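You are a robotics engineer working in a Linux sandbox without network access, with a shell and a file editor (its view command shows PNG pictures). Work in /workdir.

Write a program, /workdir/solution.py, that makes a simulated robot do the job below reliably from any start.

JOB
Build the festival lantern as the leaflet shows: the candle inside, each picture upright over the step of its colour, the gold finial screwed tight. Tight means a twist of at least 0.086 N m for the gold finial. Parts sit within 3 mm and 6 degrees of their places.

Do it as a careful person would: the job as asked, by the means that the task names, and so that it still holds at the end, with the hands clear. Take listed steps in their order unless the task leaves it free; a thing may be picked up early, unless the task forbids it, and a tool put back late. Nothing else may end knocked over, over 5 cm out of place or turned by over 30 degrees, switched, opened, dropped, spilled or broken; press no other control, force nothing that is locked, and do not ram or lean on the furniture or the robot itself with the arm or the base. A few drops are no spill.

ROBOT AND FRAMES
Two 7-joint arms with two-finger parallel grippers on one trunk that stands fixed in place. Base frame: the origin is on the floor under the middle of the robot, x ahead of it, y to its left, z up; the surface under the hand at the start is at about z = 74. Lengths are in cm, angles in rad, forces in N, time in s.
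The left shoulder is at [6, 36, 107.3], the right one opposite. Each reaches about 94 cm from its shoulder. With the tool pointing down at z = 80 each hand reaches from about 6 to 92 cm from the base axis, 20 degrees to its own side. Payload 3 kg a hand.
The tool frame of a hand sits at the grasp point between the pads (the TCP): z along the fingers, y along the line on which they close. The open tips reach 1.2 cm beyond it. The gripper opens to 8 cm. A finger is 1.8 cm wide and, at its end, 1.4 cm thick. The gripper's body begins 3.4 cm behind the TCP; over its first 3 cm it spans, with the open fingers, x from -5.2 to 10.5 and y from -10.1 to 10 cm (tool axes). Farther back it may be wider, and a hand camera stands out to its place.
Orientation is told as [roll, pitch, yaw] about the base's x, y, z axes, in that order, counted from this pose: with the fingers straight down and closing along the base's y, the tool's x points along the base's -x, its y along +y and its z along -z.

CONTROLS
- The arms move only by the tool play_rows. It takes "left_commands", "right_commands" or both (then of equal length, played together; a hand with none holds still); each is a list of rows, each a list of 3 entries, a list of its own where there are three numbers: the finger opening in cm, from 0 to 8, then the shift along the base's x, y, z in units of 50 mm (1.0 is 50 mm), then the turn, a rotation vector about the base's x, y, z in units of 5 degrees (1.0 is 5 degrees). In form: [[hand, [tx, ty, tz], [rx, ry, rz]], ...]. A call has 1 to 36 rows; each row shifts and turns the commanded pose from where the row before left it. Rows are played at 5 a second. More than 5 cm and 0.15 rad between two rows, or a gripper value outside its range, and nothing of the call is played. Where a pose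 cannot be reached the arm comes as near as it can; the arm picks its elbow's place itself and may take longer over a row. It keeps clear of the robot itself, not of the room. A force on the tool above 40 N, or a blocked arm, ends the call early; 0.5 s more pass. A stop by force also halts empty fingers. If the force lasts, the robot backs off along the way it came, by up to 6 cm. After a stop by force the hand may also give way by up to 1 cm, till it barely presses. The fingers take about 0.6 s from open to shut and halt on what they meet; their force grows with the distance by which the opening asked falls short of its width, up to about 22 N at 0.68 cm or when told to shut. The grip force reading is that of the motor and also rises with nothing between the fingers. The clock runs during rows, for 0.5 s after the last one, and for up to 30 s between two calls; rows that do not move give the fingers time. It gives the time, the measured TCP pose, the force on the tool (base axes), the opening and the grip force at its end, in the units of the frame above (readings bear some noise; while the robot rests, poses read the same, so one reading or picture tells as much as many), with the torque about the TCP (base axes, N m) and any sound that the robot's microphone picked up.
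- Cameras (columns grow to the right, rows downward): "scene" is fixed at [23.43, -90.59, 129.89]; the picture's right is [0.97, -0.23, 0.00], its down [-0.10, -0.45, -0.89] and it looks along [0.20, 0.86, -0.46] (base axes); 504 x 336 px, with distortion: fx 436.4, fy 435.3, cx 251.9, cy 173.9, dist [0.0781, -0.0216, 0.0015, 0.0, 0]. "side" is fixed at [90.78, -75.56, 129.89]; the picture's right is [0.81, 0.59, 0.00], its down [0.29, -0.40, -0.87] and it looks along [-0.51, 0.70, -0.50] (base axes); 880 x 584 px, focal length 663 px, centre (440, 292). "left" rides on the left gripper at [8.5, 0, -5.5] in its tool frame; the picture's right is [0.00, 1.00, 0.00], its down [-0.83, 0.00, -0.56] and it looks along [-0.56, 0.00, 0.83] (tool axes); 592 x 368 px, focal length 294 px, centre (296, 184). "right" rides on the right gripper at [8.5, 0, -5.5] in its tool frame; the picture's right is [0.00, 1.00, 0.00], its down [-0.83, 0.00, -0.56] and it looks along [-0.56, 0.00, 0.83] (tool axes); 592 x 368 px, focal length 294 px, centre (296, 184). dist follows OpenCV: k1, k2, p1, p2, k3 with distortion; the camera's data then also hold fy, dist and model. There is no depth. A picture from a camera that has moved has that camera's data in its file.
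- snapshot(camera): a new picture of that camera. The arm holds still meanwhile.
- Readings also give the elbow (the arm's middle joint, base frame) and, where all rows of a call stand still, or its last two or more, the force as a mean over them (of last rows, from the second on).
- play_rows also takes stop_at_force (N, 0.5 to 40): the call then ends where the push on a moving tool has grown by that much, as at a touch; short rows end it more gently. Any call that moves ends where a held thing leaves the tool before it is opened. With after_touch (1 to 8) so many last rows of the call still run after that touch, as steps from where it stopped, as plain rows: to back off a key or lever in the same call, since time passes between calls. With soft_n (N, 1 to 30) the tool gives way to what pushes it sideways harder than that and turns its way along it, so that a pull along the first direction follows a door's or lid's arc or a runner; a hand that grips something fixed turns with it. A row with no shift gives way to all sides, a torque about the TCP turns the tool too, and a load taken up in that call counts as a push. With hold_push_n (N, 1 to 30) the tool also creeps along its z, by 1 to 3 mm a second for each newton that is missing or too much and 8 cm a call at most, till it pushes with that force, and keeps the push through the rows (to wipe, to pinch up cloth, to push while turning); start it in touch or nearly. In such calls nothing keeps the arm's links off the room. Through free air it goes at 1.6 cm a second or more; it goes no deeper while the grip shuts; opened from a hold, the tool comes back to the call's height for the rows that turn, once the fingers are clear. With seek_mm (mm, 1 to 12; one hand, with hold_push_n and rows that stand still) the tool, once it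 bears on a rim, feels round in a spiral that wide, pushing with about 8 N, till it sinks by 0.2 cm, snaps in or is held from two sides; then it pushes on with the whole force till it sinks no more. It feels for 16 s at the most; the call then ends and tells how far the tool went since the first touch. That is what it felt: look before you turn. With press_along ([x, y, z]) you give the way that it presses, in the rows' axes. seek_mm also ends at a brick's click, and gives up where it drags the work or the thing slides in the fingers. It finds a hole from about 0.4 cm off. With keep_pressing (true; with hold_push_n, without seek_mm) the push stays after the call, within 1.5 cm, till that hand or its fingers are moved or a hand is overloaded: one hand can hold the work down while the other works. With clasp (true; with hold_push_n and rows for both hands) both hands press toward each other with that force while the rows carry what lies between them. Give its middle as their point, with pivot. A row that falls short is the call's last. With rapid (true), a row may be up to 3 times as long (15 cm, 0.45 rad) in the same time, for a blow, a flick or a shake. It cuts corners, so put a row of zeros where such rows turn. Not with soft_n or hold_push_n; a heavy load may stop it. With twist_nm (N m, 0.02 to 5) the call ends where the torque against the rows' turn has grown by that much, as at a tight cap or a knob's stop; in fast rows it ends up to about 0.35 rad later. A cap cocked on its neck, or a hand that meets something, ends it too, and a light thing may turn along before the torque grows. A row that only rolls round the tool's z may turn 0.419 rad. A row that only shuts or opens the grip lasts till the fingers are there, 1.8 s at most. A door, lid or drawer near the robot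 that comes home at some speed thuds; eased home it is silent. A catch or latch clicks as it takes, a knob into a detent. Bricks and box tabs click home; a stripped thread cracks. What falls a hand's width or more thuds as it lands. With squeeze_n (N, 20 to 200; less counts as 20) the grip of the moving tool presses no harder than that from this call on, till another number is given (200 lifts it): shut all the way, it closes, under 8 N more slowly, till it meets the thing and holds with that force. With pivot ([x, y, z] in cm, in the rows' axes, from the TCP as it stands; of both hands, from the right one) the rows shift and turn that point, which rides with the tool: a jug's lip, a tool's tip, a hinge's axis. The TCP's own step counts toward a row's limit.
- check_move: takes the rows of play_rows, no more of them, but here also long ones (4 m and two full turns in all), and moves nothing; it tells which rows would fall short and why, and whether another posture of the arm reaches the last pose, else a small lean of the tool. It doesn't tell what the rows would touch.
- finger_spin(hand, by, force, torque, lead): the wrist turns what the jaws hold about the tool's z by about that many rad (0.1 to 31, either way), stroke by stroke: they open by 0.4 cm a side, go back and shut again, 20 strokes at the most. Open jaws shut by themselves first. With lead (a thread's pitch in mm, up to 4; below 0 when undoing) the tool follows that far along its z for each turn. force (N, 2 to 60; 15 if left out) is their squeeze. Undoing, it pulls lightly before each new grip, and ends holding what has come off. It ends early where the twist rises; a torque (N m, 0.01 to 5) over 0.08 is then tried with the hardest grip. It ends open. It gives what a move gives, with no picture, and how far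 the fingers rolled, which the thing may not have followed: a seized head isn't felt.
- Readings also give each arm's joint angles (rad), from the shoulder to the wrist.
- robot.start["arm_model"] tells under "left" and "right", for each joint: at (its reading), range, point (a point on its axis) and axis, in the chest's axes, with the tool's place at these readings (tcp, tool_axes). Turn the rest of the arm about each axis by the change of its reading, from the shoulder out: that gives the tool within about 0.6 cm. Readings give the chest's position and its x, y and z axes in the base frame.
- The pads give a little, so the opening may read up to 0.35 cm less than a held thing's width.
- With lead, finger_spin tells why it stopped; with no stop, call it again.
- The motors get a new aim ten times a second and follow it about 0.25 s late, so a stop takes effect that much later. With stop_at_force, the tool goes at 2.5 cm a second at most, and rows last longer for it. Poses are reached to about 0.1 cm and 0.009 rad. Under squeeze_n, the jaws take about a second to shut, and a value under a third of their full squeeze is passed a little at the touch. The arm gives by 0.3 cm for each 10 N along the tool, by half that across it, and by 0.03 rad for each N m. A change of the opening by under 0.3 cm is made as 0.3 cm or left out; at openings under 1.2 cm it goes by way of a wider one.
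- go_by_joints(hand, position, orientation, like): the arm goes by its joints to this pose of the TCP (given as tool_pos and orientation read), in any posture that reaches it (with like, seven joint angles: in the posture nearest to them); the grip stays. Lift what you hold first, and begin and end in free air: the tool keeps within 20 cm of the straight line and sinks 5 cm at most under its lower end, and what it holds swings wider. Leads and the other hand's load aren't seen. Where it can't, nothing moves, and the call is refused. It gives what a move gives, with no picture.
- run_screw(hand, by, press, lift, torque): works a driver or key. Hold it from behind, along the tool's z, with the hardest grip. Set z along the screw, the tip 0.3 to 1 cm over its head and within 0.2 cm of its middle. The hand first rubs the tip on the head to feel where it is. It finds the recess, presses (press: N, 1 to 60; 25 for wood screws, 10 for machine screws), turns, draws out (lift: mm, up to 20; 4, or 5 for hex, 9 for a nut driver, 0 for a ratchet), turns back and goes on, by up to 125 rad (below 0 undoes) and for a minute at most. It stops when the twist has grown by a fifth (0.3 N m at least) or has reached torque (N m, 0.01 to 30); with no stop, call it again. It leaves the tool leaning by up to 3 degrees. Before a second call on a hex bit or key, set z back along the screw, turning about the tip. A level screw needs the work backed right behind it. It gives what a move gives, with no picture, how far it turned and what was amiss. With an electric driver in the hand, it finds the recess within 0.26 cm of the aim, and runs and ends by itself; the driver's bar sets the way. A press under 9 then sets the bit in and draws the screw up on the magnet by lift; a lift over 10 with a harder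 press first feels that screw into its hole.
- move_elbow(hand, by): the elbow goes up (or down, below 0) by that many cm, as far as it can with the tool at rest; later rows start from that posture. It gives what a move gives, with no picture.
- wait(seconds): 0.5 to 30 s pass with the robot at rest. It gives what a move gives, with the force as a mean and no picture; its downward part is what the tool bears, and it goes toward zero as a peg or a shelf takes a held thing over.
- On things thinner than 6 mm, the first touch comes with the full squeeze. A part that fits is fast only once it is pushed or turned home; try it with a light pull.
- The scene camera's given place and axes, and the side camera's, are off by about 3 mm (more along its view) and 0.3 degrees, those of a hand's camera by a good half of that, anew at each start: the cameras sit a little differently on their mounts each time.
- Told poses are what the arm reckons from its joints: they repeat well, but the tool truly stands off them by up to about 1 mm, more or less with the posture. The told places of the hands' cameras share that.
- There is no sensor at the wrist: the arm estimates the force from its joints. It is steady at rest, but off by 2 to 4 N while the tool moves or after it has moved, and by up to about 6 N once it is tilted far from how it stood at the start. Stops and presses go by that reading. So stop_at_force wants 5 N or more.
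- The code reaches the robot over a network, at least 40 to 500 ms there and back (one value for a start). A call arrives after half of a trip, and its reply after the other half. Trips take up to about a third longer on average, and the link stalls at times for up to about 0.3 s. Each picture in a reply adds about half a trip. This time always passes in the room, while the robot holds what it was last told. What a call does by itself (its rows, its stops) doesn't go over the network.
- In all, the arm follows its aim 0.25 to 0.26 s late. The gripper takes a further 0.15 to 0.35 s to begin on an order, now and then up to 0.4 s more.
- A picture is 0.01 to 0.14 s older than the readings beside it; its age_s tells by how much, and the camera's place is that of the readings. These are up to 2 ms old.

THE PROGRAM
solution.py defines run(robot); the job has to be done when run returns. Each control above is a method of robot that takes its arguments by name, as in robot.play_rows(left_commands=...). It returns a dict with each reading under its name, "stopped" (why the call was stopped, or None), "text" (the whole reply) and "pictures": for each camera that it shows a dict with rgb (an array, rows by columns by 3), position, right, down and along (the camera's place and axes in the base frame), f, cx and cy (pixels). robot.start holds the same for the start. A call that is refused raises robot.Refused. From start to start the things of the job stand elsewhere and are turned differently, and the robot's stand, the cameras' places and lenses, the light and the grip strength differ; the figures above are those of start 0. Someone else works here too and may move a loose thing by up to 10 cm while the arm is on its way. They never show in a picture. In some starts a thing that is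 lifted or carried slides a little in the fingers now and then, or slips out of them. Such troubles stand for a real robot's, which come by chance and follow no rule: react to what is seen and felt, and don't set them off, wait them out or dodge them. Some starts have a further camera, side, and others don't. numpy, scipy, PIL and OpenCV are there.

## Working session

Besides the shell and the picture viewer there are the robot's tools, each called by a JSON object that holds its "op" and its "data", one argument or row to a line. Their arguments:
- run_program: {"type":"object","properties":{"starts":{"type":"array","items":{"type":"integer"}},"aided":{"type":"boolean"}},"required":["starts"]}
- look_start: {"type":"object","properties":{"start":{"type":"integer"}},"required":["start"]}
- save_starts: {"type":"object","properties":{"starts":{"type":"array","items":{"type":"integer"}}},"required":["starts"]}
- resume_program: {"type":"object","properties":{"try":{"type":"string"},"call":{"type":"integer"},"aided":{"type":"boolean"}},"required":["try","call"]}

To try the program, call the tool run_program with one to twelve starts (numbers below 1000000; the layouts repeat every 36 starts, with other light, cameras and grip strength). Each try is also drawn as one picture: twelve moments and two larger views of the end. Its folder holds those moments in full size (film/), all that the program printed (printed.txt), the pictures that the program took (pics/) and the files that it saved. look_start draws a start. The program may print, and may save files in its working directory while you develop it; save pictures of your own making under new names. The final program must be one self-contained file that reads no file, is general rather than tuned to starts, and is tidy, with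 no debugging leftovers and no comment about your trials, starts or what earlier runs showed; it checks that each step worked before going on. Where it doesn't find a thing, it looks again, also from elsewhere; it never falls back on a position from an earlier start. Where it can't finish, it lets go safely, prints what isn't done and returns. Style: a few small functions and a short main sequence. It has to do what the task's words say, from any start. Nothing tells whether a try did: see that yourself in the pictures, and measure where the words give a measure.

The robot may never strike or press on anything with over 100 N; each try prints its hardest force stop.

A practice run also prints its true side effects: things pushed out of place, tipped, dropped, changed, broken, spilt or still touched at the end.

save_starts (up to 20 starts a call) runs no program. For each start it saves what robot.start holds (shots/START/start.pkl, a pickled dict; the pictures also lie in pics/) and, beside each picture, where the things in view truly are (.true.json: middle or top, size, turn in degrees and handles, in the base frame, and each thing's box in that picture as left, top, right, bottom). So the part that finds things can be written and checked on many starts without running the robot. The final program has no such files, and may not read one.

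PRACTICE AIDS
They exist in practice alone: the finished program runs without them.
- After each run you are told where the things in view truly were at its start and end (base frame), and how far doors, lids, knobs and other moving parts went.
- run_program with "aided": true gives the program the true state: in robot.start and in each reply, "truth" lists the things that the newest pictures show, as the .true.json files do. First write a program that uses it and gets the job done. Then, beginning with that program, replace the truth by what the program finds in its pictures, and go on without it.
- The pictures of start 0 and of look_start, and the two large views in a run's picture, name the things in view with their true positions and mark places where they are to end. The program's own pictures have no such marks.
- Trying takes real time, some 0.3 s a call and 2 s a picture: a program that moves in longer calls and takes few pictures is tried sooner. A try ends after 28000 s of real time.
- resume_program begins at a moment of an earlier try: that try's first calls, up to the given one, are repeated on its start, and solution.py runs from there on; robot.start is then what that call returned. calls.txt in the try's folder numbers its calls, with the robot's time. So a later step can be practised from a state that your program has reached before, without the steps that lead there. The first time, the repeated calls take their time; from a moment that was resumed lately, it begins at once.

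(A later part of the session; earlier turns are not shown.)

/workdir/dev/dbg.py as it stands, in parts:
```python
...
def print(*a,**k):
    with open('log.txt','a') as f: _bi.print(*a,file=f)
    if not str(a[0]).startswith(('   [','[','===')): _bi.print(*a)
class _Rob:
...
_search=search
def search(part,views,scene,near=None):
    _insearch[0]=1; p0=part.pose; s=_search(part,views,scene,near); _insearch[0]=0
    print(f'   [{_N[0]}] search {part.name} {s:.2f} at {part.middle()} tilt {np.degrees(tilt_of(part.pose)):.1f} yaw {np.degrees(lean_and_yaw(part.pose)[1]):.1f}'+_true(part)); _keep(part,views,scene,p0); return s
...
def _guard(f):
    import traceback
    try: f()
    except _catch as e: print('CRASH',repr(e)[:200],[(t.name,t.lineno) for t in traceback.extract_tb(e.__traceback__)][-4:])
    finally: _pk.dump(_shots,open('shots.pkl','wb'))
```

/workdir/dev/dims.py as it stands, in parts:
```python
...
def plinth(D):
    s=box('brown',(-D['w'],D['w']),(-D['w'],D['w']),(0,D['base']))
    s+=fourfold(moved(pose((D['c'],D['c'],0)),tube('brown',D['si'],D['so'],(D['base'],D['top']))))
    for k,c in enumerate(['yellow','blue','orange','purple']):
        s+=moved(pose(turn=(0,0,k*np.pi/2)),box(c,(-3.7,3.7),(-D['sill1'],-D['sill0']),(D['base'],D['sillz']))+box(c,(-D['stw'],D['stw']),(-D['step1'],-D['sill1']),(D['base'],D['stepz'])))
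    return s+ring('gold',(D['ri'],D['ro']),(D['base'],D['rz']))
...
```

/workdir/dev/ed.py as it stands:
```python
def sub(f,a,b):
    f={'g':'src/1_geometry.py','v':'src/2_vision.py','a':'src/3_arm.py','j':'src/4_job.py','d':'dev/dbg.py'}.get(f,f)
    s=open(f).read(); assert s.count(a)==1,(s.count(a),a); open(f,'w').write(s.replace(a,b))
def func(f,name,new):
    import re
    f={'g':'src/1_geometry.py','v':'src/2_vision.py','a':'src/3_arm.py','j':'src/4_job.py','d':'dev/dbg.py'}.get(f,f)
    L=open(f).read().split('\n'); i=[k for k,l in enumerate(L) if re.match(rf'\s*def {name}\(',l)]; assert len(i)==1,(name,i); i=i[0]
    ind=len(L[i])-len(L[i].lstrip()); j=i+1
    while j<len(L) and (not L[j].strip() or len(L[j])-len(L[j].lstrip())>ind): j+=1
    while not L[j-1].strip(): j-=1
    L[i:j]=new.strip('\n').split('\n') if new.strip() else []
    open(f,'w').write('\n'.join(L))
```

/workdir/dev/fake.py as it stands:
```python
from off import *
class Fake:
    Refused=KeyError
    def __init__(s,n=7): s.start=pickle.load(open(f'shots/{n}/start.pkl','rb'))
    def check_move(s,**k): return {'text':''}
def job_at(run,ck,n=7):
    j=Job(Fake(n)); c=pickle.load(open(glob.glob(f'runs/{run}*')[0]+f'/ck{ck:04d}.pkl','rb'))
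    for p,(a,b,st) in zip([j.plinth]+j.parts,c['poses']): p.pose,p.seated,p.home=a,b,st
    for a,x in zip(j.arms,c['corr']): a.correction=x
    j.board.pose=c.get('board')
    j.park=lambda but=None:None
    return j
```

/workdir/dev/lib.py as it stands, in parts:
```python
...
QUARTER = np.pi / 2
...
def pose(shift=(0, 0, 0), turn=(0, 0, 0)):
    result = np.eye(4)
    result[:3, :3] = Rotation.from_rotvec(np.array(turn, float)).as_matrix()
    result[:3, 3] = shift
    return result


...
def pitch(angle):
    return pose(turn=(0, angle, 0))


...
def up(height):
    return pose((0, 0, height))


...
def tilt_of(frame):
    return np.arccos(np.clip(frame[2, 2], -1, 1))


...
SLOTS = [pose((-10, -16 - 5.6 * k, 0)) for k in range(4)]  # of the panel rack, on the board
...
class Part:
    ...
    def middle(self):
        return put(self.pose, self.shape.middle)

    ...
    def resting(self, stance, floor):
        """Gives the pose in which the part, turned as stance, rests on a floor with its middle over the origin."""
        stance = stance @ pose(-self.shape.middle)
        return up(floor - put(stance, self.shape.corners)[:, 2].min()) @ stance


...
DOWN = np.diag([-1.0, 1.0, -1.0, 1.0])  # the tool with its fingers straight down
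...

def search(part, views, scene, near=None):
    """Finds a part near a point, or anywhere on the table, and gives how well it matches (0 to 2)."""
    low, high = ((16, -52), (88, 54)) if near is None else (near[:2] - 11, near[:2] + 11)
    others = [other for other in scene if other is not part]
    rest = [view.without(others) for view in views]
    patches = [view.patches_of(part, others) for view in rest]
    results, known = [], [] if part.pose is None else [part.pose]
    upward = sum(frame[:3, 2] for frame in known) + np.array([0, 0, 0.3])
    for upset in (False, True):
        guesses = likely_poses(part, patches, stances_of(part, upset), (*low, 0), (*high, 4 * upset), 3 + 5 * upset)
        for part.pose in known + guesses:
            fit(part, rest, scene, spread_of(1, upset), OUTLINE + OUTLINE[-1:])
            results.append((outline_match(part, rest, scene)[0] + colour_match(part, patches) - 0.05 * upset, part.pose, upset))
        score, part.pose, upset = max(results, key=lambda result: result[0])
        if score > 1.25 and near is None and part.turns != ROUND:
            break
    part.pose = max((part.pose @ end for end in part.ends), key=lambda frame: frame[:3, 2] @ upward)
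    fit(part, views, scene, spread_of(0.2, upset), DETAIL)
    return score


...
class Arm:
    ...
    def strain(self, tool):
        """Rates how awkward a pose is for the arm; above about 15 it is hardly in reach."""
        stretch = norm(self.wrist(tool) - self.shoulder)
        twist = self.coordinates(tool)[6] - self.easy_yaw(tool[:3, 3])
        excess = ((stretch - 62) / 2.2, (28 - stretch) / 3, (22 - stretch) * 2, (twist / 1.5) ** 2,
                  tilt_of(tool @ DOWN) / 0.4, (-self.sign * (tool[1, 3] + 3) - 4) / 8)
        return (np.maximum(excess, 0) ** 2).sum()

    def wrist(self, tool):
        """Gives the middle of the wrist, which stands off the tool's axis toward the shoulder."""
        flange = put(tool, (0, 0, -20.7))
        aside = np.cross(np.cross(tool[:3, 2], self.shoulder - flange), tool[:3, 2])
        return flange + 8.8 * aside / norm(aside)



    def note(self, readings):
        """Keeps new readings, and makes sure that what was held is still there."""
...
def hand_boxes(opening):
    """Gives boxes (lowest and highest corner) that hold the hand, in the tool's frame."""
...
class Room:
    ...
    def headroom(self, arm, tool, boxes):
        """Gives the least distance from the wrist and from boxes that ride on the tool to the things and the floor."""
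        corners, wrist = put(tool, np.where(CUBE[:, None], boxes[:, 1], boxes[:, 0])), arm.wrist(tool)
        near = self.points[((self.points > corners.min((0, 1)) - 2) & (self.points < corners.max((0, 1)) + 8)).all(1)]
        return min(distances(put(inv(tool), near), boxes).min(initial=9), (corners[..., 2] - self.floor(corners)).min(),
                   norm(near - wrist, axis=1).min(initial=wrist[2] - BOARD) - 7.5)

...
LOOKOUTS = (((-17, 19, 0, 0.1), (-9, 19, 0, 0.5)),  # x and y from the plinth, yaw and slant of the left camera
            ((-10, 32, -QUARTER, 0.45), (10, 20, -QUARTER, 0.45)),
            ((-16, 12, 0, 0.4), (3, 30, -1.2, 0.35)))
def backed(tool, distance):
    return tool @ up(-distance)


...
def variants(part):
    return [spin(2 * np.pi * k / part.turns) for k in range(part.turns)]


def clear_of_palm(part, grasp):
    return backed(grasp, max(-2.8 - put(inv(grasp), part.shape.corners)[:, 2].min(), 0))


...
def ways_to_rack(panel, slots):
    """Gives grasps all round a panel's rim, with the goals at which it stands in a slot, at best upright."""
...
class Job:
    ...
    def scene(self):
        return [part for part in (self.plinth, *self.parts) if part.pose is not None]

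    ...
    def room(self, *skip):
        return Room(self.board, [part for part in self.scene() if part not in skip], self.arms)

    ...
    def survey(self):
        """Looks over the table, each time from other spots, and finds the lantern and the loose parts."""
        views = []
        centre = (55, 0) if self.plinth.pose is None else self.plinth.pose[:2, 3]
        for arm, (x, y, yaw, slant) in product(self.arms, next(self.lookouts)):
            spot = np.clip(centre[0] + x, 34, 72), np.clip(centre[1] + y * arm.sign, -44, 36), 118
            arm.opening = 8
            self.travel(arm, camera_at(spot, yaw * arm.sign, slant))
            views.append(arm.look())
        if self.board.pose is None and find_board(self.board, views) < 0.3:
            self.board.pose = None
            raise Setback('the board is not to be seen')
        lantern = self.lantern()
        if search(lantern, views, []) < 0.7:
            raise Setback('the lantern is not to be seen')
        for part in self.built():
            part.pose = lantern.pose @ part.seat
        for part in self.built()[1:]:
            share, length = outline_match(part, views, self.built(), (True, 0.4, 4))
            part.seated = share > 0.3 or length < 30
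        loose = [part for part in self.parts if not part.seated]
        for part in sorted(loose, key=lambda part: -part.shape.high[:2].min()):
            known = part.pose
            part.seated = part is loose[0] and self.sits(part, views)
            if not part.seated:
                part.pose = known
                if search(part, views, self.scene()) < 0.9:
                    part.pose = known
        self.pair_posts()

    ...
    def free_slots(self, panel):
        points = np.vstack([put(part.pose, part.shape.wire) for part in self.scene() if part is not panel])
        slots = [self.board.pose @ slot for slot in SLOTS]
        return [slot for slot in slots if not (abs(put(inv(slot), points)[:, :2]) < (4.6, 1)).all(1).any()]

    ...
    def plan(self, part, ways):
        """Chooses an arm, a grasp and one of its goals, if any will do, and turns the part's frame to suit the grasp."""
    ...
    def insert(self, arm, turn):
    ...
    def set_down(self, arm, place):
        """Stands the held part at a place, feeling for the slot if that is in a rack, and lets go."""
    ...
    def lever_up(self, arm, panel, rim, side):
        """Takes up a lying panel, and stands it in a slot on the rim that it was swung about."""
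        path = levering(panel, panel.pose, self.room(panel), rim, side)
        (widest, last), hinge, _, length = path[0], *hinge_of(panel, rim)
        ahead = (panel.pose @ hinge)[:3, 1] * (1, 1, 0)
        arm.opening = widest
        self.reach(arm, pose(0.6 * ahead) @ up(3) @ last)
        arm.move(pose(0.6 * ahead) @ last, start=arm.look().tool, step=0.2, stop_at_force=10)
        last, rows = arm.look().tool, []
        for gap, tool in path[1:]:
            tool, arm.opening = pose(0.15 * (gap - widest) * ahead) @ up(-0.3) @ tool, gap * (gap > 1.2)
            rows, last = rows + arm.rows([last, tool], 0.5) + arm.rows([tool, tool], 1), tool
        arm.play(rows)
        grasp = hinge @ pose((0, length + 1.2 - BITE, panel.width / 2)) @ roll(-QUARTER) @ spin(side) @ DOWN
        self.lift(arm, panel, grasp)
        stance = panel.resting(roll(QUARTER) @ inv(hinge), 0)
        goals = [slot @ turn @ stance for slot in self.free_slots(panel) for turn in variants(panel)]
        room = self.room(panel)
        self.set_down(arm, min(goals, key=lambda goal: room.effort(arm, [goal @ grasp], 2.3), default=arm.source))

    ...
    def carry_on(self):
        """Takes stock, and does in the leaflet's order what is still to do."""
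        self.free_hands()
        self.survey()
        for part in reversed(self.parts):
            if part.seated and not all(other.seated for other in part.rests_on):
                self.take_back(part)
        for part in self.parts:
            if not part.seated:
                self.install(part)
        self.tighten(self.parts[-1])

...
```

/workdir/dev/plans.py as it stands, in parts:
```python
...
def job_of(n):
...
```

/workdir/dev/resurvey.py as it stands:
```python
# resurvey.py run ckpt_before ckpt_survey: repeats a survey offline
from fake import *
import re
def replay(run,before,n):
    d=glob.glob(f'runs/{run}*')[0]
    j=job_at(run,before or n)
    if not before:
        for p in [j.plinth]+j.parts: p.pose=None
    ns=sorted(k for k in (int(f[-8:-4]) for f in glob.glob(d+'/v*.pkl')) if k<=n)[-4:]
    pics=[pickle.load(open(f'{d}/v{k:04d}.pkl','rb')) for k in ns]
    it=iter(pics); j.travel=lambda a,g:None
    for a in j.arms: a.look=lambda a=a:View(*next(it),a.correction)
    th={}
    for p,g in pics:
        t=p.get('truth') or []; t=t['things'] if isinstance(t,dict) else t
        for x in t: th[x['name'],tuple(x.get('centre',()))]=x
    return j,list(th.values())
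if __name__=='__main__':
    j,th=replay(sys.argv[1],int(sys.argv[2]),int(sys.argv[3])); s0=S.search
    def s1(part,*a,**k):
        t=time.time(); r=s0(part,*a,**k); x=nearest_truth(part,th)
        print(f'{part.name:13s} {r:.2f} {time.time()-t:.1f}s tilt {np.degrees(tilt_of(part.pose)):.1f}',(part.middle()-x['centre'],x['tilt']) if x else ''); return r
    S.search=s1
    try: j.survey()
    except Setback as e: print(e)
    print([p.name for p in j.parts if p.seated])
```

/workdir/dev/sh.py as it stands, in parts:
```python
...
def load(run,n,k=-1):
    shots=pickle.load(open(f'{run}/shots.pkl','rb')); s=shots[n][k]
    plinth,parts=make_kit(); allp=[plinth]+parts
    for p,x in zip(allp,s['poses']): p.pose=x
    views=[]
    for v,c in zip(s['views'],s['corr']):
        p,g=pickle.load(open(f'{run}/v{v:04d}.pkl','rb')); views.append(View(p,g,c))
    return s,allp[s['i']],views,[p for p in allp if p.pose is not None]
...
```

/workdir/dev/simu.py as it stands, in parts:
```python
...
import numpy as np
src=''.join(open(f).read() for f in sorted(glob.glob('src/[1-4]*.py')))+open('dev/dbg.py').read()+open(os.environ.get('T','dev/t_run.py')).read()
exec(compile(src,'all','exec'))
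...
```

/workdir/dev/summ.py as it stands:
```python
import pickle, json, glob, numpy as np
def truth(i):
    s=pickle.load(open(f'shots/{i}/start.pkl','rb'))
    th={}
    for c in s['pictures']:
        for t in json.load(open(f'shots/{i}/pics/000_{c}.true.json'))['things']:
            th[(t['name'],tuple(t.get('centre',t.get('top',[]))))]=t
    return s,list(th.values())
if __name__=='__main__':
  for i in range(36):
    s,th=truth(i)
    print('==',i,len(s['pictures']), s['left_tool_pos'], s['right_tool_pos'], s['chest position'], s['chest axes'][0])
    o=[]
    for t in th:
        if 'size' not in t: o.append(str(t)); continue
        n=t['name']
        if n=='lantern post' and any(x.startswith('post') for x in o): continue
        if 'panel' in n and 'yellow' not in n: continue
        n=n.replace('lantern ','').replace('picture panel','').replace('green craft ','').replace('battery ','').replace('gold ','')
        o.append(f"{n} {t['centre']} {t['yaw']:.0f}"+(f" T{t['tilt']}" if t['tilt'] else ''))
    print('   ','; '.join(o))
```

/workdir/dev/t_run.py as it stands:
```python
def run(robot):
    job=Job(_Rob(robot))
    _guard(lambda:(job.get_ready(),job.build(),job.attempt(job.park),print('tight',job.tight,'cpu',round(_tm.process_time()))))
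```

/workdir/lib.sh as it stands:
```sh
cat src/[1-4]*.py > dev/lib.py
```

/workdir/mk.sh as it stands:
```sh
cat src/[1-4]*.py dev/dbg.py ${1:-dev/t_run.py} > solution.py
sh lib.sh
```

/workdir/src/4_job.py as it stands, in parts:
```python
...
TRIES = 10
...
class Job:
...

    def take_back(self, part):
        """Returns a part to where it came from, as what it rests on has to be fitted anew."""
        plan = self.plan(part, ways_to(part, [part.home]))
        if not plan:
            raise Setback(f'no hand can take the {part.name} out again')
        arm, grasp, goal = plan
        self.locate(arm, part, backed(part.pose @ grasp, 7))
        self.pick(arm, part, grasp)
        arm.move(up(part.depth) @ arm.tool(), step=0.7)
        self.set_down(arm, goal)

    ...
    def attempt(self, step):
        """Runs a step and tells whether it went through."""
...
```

```bash
cd /workdir && grep -m14 search runs/042_start7/log.txt | cut -c1-150; grep -m14 search runs/033_start6/log.txt | grep panel | cut -c1-150; cat dev/off.py dev/mont.py dev/sh.py; python - <<'E'
import pickle,numpy as np,cv2,glob
d='runs/042_start7'
ims=[pickle.load(open(f'{d}/v{k:04d}.pkl','rb'))[0]['rgb'] for k in (7,9,12,14)]
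cv2.imwrite('pics/a.png',np.vstack([np.hstack(ims[:2]),np.hstack(ims[2:])])[...,::-1])
E
```

```text
   [14] search lantern 1.90 at [51.833  3.701 76.511] tilt 0.2 yaw -89.0 | err [-0.07  0.1   0.11] yaw -0.0 tilt 0.2/0
   [14] search large roof 1.64 at [ 58.67  -19.886  76.623] tilt 0.2 yaw 13.8 | err [-0.03  0.11 -0.08] yaw -0.2 tilt 0.2/0
   [14] search top frame 1.78 at [53.972 21.429 79.463] tilt 0.2 yaw 0.9 | err [-0.13  0.03  0.16] yaw -0.1 tilt 0.2/0
   [14] search small roof 1.47 at [48.435 39.863 76.493] tilt 0.1 yaw 106.4 | err [-0.06 -0.04 -0.11] yaw 0.4 tilt 0.1/0
   [14] search candle 1.66 at [30.245 15.068 78.057] tilt 1.0 yaw 63.7 | err [-0.05  0.07  0.26] yaw 36.7 tilt 1.0/0
   [14] search finial 1.74 at [30.848  2.216 76.908] tilt 0.1 yaw 0.1 | err [-0.05  0.12  0.11] yaw 39.1 tilt 0.1/0
   [14] search post 1.58 at [36.578 17.845 81.418] tilt 0.1 yaw 92.4 | err [-0.12  0.04  0.02] yaw 1.4 tilt 0.1/0
   [14] search post 1.47 at [36.481 23.854 81.394] tilt 0.3 yaw 91.2 | err [-0.02  0.05 -0.01] yaw 0.2 tilt 0.3/0
   [14] search post 1.45 at [36.275 35.809 81.355] tilt 0.3 yaw 90.6 | err [-0.03  0.01 -0.05] yaw -0.4 tilt 0.3/0
   [14] search post 1.40 at [36.397 29.823 81.368] tilt 0.2 yaw 90.1 | err [-0.    0.02 -0.03] yaw -0.9 tilt 0.2/0
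   [14] search purple panel 1.37 at [ 36.379 -29.434  80.373] tilt 0.2 yaw 0.9 | err [-0.12  0.07 -0.03] yaw -0.1 tilt 0.2/0
   [14] search orange panel 1.23 at [ 36.815 -24.333  80.553] tilt 8.9 yaw -178.4 | err [ 0.41 -0.43  0.15] yaw 0.6 tilt 8.9/0
   [14] search blue panel 1.21 at [ 36.216 -18.163  80.449] tilt 0.2 yaw 0.7 | err [-0.08  0.14  0.05] yaw -0.3 tilt 0.2/0
   [14] search yellow panel 1.61 at [ 36.101 -12.567  80.51 ] tilt 0.1 yaw 1.1 | err [-0.1   0.13  0.11] yaw 0.1 tilt 0.1/0
   [14] search purple panel 1.40 at [ 32.609 -29.021  80.416] tilt 0.1 yaw -0.2 | err [ 0.11 -0.02  0.02] yaw -0.2 tilt 0.1/0
   [14] search orange panel 1.00 at [ 32.623 -23.411  80.389] tilt 0.0 yaw -0.1 | err [ 0.12 -0.01 -0.01] yaw -0.1 tilt 0.0/0
   [14] search blue panel 1.20 at [ 32.577 -17.706  80.343] tilt 0.1 yaw 0.1 | err [ 0.08  0.09 -0.06] yaw 0.1 tilt 0.1/0
   [14] search yellow panel 1.60 at [ 32.64  -12.146  80.357] tilt 0.1 yaw -0.2 | err [ 0.14  0.05 -0.04] yaw -0.2 tilt 0.1/0
import sys,glob,json,time,pickle; sys.path[:0]=['.','dev']
from lib import *
import lib as S
from summ import truth
np.set_printoptions(precision=2,suppress=True,linewidth=170)
def pic(f):
    p=json.load(open(f[:-4]+'.json')); p['rgb']=cv2.imread(f)[:,:,::-1]; return p
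def overlay(view,parts,scene,scale=2,creases=True):
    im=cv2.resize(np.uint8(view.image[:,:,::-1]*(0.6+0.4*view.clear[...,None])),None,fx=scale,fy=scale,interpolation=cv2.INTER_CUBIC)
    for p in parts:
        e=nearest_edges(view,p,scene,(not creases,0,2))
        if not len(e[0]): continue
        r=abs(misses([view],[e],p.pose)); uv=view.project(put(p.pose,e[0]))
        for (u,v),x in zip((uv+.5)*scale,r): cv2.circle(im,(int(u),int(v)),1,(0,255,0) if x<.4 else (255,0,255),-1)
    return im
def nearest_truth(p,th):
    key={'top frame':'frame'}.get(p.name,p.name).replace(' panel',' picture')
    c=[t for t in th if key in t['name']]
    return min(c,key=lambda t:norm(np.array(t['centre'])-p.middle())) if c else None
import pickle, numpy as np, cv2
for cam in ['scene','side']:
  for b in range(3):
    ims=[]
    for i in range(b*12,b*12+12):
        s=pickle.load(open(f'shots/{i}/start.pkl','rb'))
        im=s['pictures'][cam]['rgb'][:,:,::-1] if cam in s['pictures'] else np.zeros((336,504,3),np.uint8)
        im=cv2.resize(im,(504,336),interpolation=cv2.INTER_AREA).copy()
        cv2.putText(im,str(i),(5,25),0,0.8,(0,255,255),2)
        ims.append(im)
    cv2.imwrite(f'dev/m_{cam}{b}.png',np.vstack([np.hstack(ims[r*3:r*3+3]) for r in range(4)]))
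# sh.py run out scale call[:k][:crop]...  overlay of the fits made at a call
from off import *
def load(run,n,k=-1):
    shots=pickle.load(open(f'{run}/shots.pkl','rb')); s=shots[n][k]
    plinth,parts=make_kit(); allp=[plinth]+parts
    for p,x in zip(allp,s['poses']): p.pose=x
    views=[]
    for v,c in zip(s['views'],s['corr']):
        p,g=pickle.load(open(f'{run}/v{v:04d}.pkl','rb')); views.append(View(p,g,c))
    return s,allp[s['i']],views,[p for p in allp if p.pose is not None]
def crop(view,part,scene,size=640,raw=False,margin=15):
    uv=view.project(part.corners()); H,W=view.clear.shape
    x0,y0=np.maximum(uv.min(0)-margin,0).astype(int); x1,y1=np.minimum(uv.max(0)+margin,(W,H)).astype(int)
    if x1-x0<10 or y1-y0<10: x0,y0,x1,y1=0,0,W,H
    sc=max(1,min(8,int(size/max(x1-x0,y1-y0))))
    im=overlay(view,[] if raw else [part],scene,sc)
    return im[y0*sc:y1*sc,x0*sc:x1*sc]
def sheet(ims,out,cols):
    H=max(i.shape[0] for i in ims);W=max(i.shape[1] for i in ims)
    ims=[np.pad(i,((0,H-i.shape[0]+2),(0,W-i.shape[1]+2),(0,0))) for i in ims]
    while len(ims)%cols: ims.append(np.zeros_like(ims[0]))
    cv2.imwrite(out,np.vstack([np.hstack(ims[r:r+cols]) for r in range(0,len(ims),cols)]))
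if __name__=='__main__':
    run=glob.glob(f'runs/{sys.argv[1]}*')[0]; ims=[]
    for a in sys.argv[4:]:
        a=a.split(':'); s,part,views,scene=load(run,int(a[0]),int(a[1]) if len(a)>1 and a[1] else -1)
        for v in views:
            mode=a[2] if len(a)>2 else ''
            im=overlay(v,[part] if mode=='f' else scene if mode=='a' else [],scene,max(1,int(sys.argv[3])//592)) if mode in('f','a','w') else crop(v,part,scene,int(sys.argv[3]),mode=='r')
            im=np.ascontiguousarray(im); cv2.putText(im,f'{a[0]} {part.name}',(3,14),0,.5,(255,255,255),1,cv2.LINE_AA); ims.append(im)
    sheet(ims,'dev/a.png',int(sys.argv[2]))
```

View /workdir/pics/a.png

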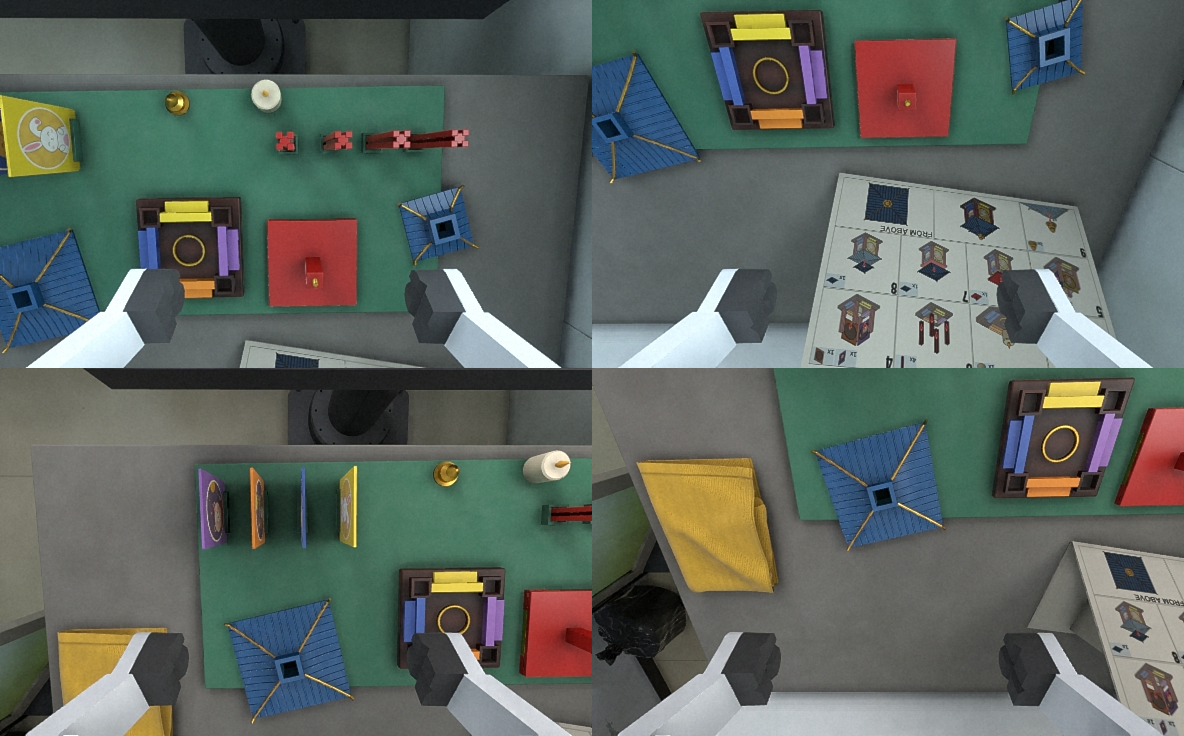

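```bash
cd /workdir && cat > /tmp/e.py <<'E'
import sys; sys.path.insert(0,'dev')
from ed import *
sub('v',"def search(part, views, scene, near=None):","def search(part, views, scene, near=None, hints=()):")
sub('v',"for part.pose in known + guesses:","for part.pose in [*known, *hints, *guesses]:")
sub('j',"if search(part, views, self.scene()) < 0.9:","if search(part, views, self.scene(), hints=self.free_slots(part) if part.thin else ()) < 0.9:")
sub('d',"""def search(part,views,scene,near=None):
    _insearch[0]=1; p0=part.pose; s=_search(part,views,scene,near)""","""def search(part,views,scene,*a,**k):
    _insearch[0]=1; p0=part.pose; s=_search(part,views,scene,*a,**k)""")
sub('j',"""        self.survey()
        for part in reversed""","""        for _ in LOOKOUTS:
            self.survey()
            if all(part.pose is not None for part in self.parts):
                break
        for part in reversed""")
E
python /tmp/e.py; sh lib.sh; for r in 042_start7 033_start6; do OMP_NUM_THREADS=1 python dev/resurvey.py $r 0 14 2>&1 | grep panel| cut -c1-110; done
```

```text
purple panel  1.46 0.6s tilt 0.2 (array([-0.12,  0.07, -0.03]), 0)
orange panel  1.29 0.6s tilt 0.1 (array([-0.1 ,  0.1 ,  0.05]), 0)
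blue panel    1.01 4.7s tilt 0.1 (array([-0.09,  0.13,  0.  ]), 0)
yellow panel  1.68 0.6s tilt 0.2 (array([-0.1 ,  0.13,  0.11]), 0)
purple panel  1.53 0.6s tilt 0.1 (array([ 0.11, -0.02,  0.02]), 0)
orange panel  1.25 4.5s tilt 0.1 (array([ 0.11, -0.02, -0.1 ]), 0)
blue panel    0.97 5.1s tilt 0.1 (array([ 0.08,  0.09, -0.06]), 0)
yellow panel  1.66 0.5s tilt 0.1 (array([ 0.14,  0.05, -0.04]), 0)
```

```bash
cd /workdir && cat > /tmp/e.py <<'E'
import sys; sys.path.insert(0,'dev')
from ed import *
func('j','build','''
    def report(self):
        missing = [f'the {part.name} is not in its place' for part in self.parts if not part.seated]
        if missing or not self.tight:
            print('Not done:', '; '.join([*missing, 'the finial is not screwed tight']) + '.')
        else:
            print('The lantern is built and the finial is tight.')


def run(robot):
    job = Job(robot)
    job.attempt(job.get_ready)
    for _ in range(TRIES):
        if job.attempt(job.carry_on):
            break
    job.attempt(job.free_hands)
    job.attempt(job.park)
    job.report()
''')
sub('j',"""steps


    def take_back""","""steps

    def take_back""")
sub('a',""".x


    def way""",""".x

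    def way""")
sub('a',"""norm(aside)



    def note""","""norm(aside)

    def note""")
open('dev/t_run.py','w').write('''_run=run
def run(robot):
    _guard(lambda:(_run(_Rob(robot)),print('cpu',round(_tm.process_time()))))
''')
E
python /tmp/e.py; tail -5 src/4_job.py; sh mk.sh; (OMP_NUM_THREADS=1 S=a timeout 550 python dev/simu.py 6 > /tmp/sa.txt 2>&1 & T=dev/t_b.py OMP_NUM_THREADS=1 S=b timeout 550 python dev/simu.py 9 > /tmp/sb.txt 2>&1; wait); tail -5 /tmp/sa.txt /tmp/sb.txt; grep -E '^===|SETBACK' runs/simb/log.txt | cut -c1-150 | tail -30
```

```text
        if job.attempt(job.carry_on):
            break
    job.attempt(job.free_hands)
    job.attempt(job.park)
    job.report()
=== checkpoint 448 shifted yellow panel
=== checkpoint 473 shifted yellow panel
=== checkpoint 498 shifted yellow panel
=== checkpoint 524 shifted yellow panel
=== checkpoint 549 shifted yellow panel
=== checkpoint 574 shifted yellow panel
=== checkpoint 599 shifted yellow panel
[599] install SETBACK the yellow panel cannot be brought to stand free
=== checkpoint 609 survey
=== checkpoint 634 shifted yellow panel
=== checkpoint 659 shifted yellow panel
=== checkpoint 684 shifted yellow panel
=== checkpoint 709 shifted yellow panel
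=== checkpoint 734 shifted yellow panel
=== checkpoint 759 shifted yellow panel
=== checkpoint 783 shifted yellow panel
=== checkpoint 807 shifted yellow panel
[807] install SETBACK the yellow panel cannot be brought to stand free
=== checkpoint 817 survey
=== checkpoint 842 shifted yellow panel
=== checkpoint 867 shifted yellow panel
=== checkpoint 892 shifted yellow panel
=== checkpoint 917 shifted yellow panel
=== checkpoint 942 shifted yellow panel
=== checkpoint 967 shifted yellow panel
=== checkpoint 992 shifted yellow panel
=== checkpoint 1019 shifted yellow panel
[1019] install SETBACK the yellow panel cannot be brought to stand free
=== gave up yellow panel
=== checkpoint 1029 surveytail: option used in invalid context -- 5
```

```bash
cd /workdir && tail -n 4 /tmp/sa.txt; tail -n 4 /tmp/sb.txt;  grep -E -A26 '^=== drop yellow' runs/simb/log.txt | cut -c1-170 | tail -n 14;  grep -E -A40 'checkpoint 448' runs/simb/log.txt | cut -c1-170 | head -n 22
```

```text
Setback: no hand can take the finial.
Not done: the finial is not in its place; the finial is not screwed tight.
cpu 96
off seat: [('finial', np.float64(34.41))]
Setback: the yellow panel cannot be brought to stand free.
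Setback: the yellow panel cannot be brought to stand free.
Setback: the yellow panel cannot be brought to stand free.
off seat: [('purple panel', np.float64(40.53)), ('blue panel', np.float64(24.24)), ('yellow panel', np.float64(34.72)), ('top frame', np.float64(23.41)), ('large roof', np.float64(29.09)), ('small roof', np.float64(40.51)), ('finial', np.float64(29.62))]
=== checkpoint 448 shifted yellow panel
   [452] search yellow panel 1.67 at [ 41.511 -32.595  79.635] tilt 90.3 yaw 1.1 | err [ 0. -0. -0.] yaw 0.1 tilt 90.3/90
   [452] fit board d=[-0.003  0.001  0.002  0.    -0.    -0.   ] out=0.93/102 det=0.80/522
[452] inspect yellow panel at [ 41.511 -32.595  79.635] tilt 90 slope 90 board [50.924  0.373 75.153 -0.001 -0.001  0.017] | err [ 0. -0. -0.] yaw 0.1 tilt 90.3/90
[453] plan yellow panel: right take [ 43.5 -32.6  82.7] lean 0 yaw 1 strain 0.1 give [ 43.5 -32.6  82.7] lean 0 yaw 1 strain 0.1
   [457] search yellow panel 1.53 at [ 41.511 -32.59   79.621] tilt 90.4 yaw 1.1 | err [-0.    0.   -0.02] yaw 0.1 tilt 90.4/90
   [462] fit yellow panel d=[ 0.02  -0.007 -0.006 -0.001 -0.    -0.   ] out=0.93/66 det=1.00/76 | err [ 0.01 -0.    0.  ] yaw 0.0 tilt 90.5/90
   [465] fit yellow panel (held) d=[ 0.021  0.001 -0.006  0.    -0.001 -0.   ] out=0.92/54 det=1.00/64 | err [0.01 0.   0.  ] yaw 0.0 tilt 90.5/90
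[465] lift gap 0.3
[465] pick gap 0.3 force 0.1
   [468] fit yellow panel (held) d=[-0.  0.  0.  0.  0. -0.] out=0.92/54 det=1.00/64 | err [0.01 0.   0.  ] yaw 0.0 tilt 90.0/90
[471] lower left -0.10 f [0. 0. 0.] posts [0, 0, 0, 0]
[473] set_down done
=== checkpoint 473 shifted yellow panel
   [477] search yellow panel 1.68 at [ 41.487 -32.594  79.602] tilt 90.0 yaw 1.0 | err [ 0. -0.  0.] yaw -0.0 tilt 90.0/90
   [477] fit board d=[-0.002  0.     0.     0.     0.     0.   ] out=0.93/102 det=0.80/523
[477] inspect yellow panel at [ 41.487 -32.594  79.602] tilt 90 slope 90 board [50.921  0.373 75.153 -0.001 -0.     0.018] | err [ 0. -0.  0.] yaw -0.0 tilt 90.0/90
[478] plan yellow panel: right take [ 41.5 -32.6  82.7] lean 0 yaw 1 strain 0.2 give [ 41.5 -32.6  82.7] lean 0 yaw 1 strain 0.2
   [482] search yellow panel 1.43 at [ 41.489 -32.592  79.577] tilt 90.0 yaw 1.1 | err [ 0.    0.   -0.02] yaw 0.1 tilt 90.0/90
   [487] fit yellow panel d=[ 0.021 -0.005  0.004 -0.     0.001 -0.001] out=0.91/60 det=1.00/70 | err [-0. -0.  0.] yaw -0.0 tilt 90.0/90
   [490] fit yellow panel (held) d=[-0.017  0.002 -0.008  0.     0.002 -0.001] out=0.88/46 det=1.00/56 | err [ 0.01  0.   -0.03] yaw 0.0 tilt 89.9/90
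[490] lift gap 0.3
```

```bash
cd /workdir && cat > dev/x.py <<'E'
from fake import *
j=job_at('simb',473,9)
for p in j.parts: print(p.name,p.middle(),round(np.degrees(tilt_of(p.pose))),p.seated)
part=j.parts[8]; room=j.room(part); ways=ways_to_rack(part,j.free_slots(part)); print(len(ways),[s[:3,3] for s in j.free_slots(part)])
def effort(arm,tool,rise): return room.effort(arm,[tool,backed(tool,4),backed(tool,8),up(5)@tool,up(rise)@tool],part.width+2)
arm=j.arms[1]
for g,goals,c in ways:
    if c==0:
        t=[effort(arm,part.pose@x@g,12) for x in variants(part)]
        if np.isfinite(min(t)) or tilt_of(part.pose@g@DOWN)<.9: print(g[:3,3],g[:3,2],np.array(t),np.array([effort(arm,x@g,14.4) for x in goals]),[round(room.headroom(arm,part.pose@x@g,hand_boxes(2.3)),2) for x in variants(part)],[round(arm.strain(part.pose@x@g),1) for x in variants(part)])
E
python dev/x.py
```

```text
candle [57.1   0.4  79.43] 0 True
post [52.19 -4.69 82.8 ] 0 True
post [62.19 -4.51 82.81] 0 True
post [62.01  5.49 82.8 ] 0 True
post [52.01  5.31 82.8 ] 0 True
purple panel [ 40.45 -39.7   79.71] 39 False
orange panel [62.1   0.49 82.86] 0 True
blue panel [ 40.74 -21.91  85.27] 1 False
yellow panel [ 41.49 -32.59  79.49] 90 False
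top frame [57.4  19.9  79.29] 0 False
large roof [ 58.3  -24.9   76.69] 0 False
small roof [50.9 36.5 76.6] 0 False
finial [37.2  -8.38 76.82] 0 False
146 [array([ 41.2 , -15.8 ,  75.17]), array([ 41.4 , -27.  ,  75.18]), array([ 41.49, -32.6 ,  75.19])]
[3.27 0.   7.67] [-0.71  0.   -0.71] [inf inf] [ inf  inf  inf  inf 7.48  inf] [np.float64(0.27), np.float64(-25.38)] [np.float64(23.7), np.float64(40.0)]
[1.3  0.   9.65] [-0.71  0.   -0.71] [inf inf] [inf inf inf inf 7.7 inf] [np.float64(0.31), np.float64(-23.4)] [np.float64(18.2), np.float64(40.0)]
[1.65 0.   9.3 ] [-0.71  0.   -0.71] [inf inf] [ inf  inf  inf  inf 7.69  inf] [np.float64(0.29), np.float64(-23.75)] [np.float64(19.2), np.float64(40.0)]
[3.41 0.   7.53] [-0.71  0.   -0.71] [inf inf] [ inf  inf  inf  inf 7.48  inf] [np.float64(0.27), np.float64(-25.52)] [np.float64(24.0), np.float64(40.0)]
[3.1 0.  9.2] [-0.71  0.   -0.71] [inf inf] [ inf  inf  inf  inf 6.92  inf] [np.float64(0.27), np.float64(-25.21)] [np.float64(39.5), np.float64(40.0)]
```

```bash
cd /workdir && cat > /tmp/e.py <<'E'
import sys; sys.path.insert(0,'dev')
from ed import *
func('j','ways_to_rack','''
def upset_cost(stance):
    """Rates how far a panel in a slot is from upright; on its side it is turned best with its top away from the robot."""
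    return 20 * tilt_of(stance) - 10 * stance[0, 2]


def ways_to_rack(panel, slots):
    """Gives grasps all round a panel's rim, with the goals at which it stands in a slot, at best upright."""
    ways, inner = [], panel.shape.high - panel.shape.middle - 1.3
    stances = [turn @ panel.resting(pitch(k * QUARTER), 0) for k in range(4) for turn in variants(panel)]
    for x, z, angle in product(*[(-1, -0.5, 0, 0.5, 1)] * 2, np.arange(16) * np.pi / 8):
        grasp = clear_of_palm(panel, pose(panel.shape.middle + inner * (x, 0, z)) @ pitch(angle) @ DOWN)
        rim = (abs(grasp[:3, 3] - panel.shape.middle) - inner)[::2].max()
        if max(abs(x), abs(z)) == 1 and -0.1 < rim < 0.6:
            ways += [(grasp, [slot @ stance for slot in slots], upset_cost(stance))
                     for stance in stances if tilt_of(stance @ grasp @ DOWN) < 0.8]
    return ways
''')
sub('j',"""        self.set_down(arm, min(goals, key=lambda goal: room.effort(arm, [goal @ grasp], 2.3), default=arm.source))""",
"""        self.set_down(arm, min(goals, key=lambda goal: room.effort(arm, [goal @ grasp], 2.3) + upset_cost(goal),
                               default=arm.source))""")
E
python /tmp/e.py; sh mk.sh; cat > dev/x.py <<'E'
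from fake import *
for n in (9,0,2):
  j=job_at('simb',473,9)
  import plans; k=plans.job_of(n); j.board.pose=k.board.pose
  for a,b in zip([j.plinth]+j.parts,[k.plinth]+k.parts): a.pose=b.pose
  for p in j.parts[:5]: p.pose=j.plinth.pose@p.seat
  part=j.parts[5]
  for q in (1,2,3):
    part.pose=j.board.pose@SLOTS[3]@part.resting(pitch(q*QUARTER),0); seq=[]
    for i in range(4):
        t=time.time(); r=j.plan(part,ways_to_rack(part,j.free_slots(part)))
        if not r: seq.append(None); break
        a,g,goal=r; seq.append((a.side,part.pose[:3,2].round(0),round(a.strain(part.pose@g),1),round(a.strain(goal@g),1),round(time.time()-t,1))); part.pose=goal
        if tilt_of(goal)<.1: break
    print(n,j.board.pose[0,3].round(),q,seq)
E
python dev/x.py | sed 's/np.float64//g;s/array//g'
```

```text
9 51.0 1 [('right', ([1., 0., 0.]), (4.0), (9.2), 1.0)]
9 51.0 2 [('right', ([ 0.,  0., -1.]), (9.2), (4.0), 1.2), ('right', ([-1., -0., -0.]), (5.4), (0.2), 0.9), ('right', ([1., 0., 0.]), (9.2), (4.0), 0.9)]
9 51.0 3 [('right', ([-1., -0., -0.]), (0.2), (5.4), 1.0), ('right', ([ 1.,  0., -0.]), (8.8), (6.3), 0.9)]
0 42.0 1 [('right', ([1., 0., 0.]), (11.0), (3.9), 0.8)]
0 42.0 2 [('right', ([ 0.,  0., -1.]), (3.9), (11.0), 1.0), ('right', ([-1.,  0.,  0.]), (1.0), (1.0), 0.8), ('right', ([-1.,  0., -0.]), (3.9), (3.9), 0.8), ('right', ([-1.,  0., -0.]), (1.0), (1.0), 0.8)]
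0 42.0 3 [('right', ([-1.,  0., -0.]), (3.9), (3.9), 0.8), ('right', ([-1.,  0., -0.]), (1.0), (1.0), 0.8), ('right', ([-1.,  0., -0.]), (3.9), (3.9), 0.8), ('right', ([-1.,  0., -0.]), (1.0), (1.0), 0.8)]
2 62.0 1 [('right', ([1., 0., 0.]), (3.9), (9.6), 0.9)]
2 62.0 2 [('right', ([ 0.,  0., -1.]), (3.9), (3.9), 1.2), ('right', ([1., 0., 0.]), (9.6), (3.9), 0.9)]
2 62.0 3 [('right', ([-1., -0., -0.]), (5.7), (0.1), 0.9), ('right', ([1., 0., 0.]), (3.9), (9.6), 0.9)]
```

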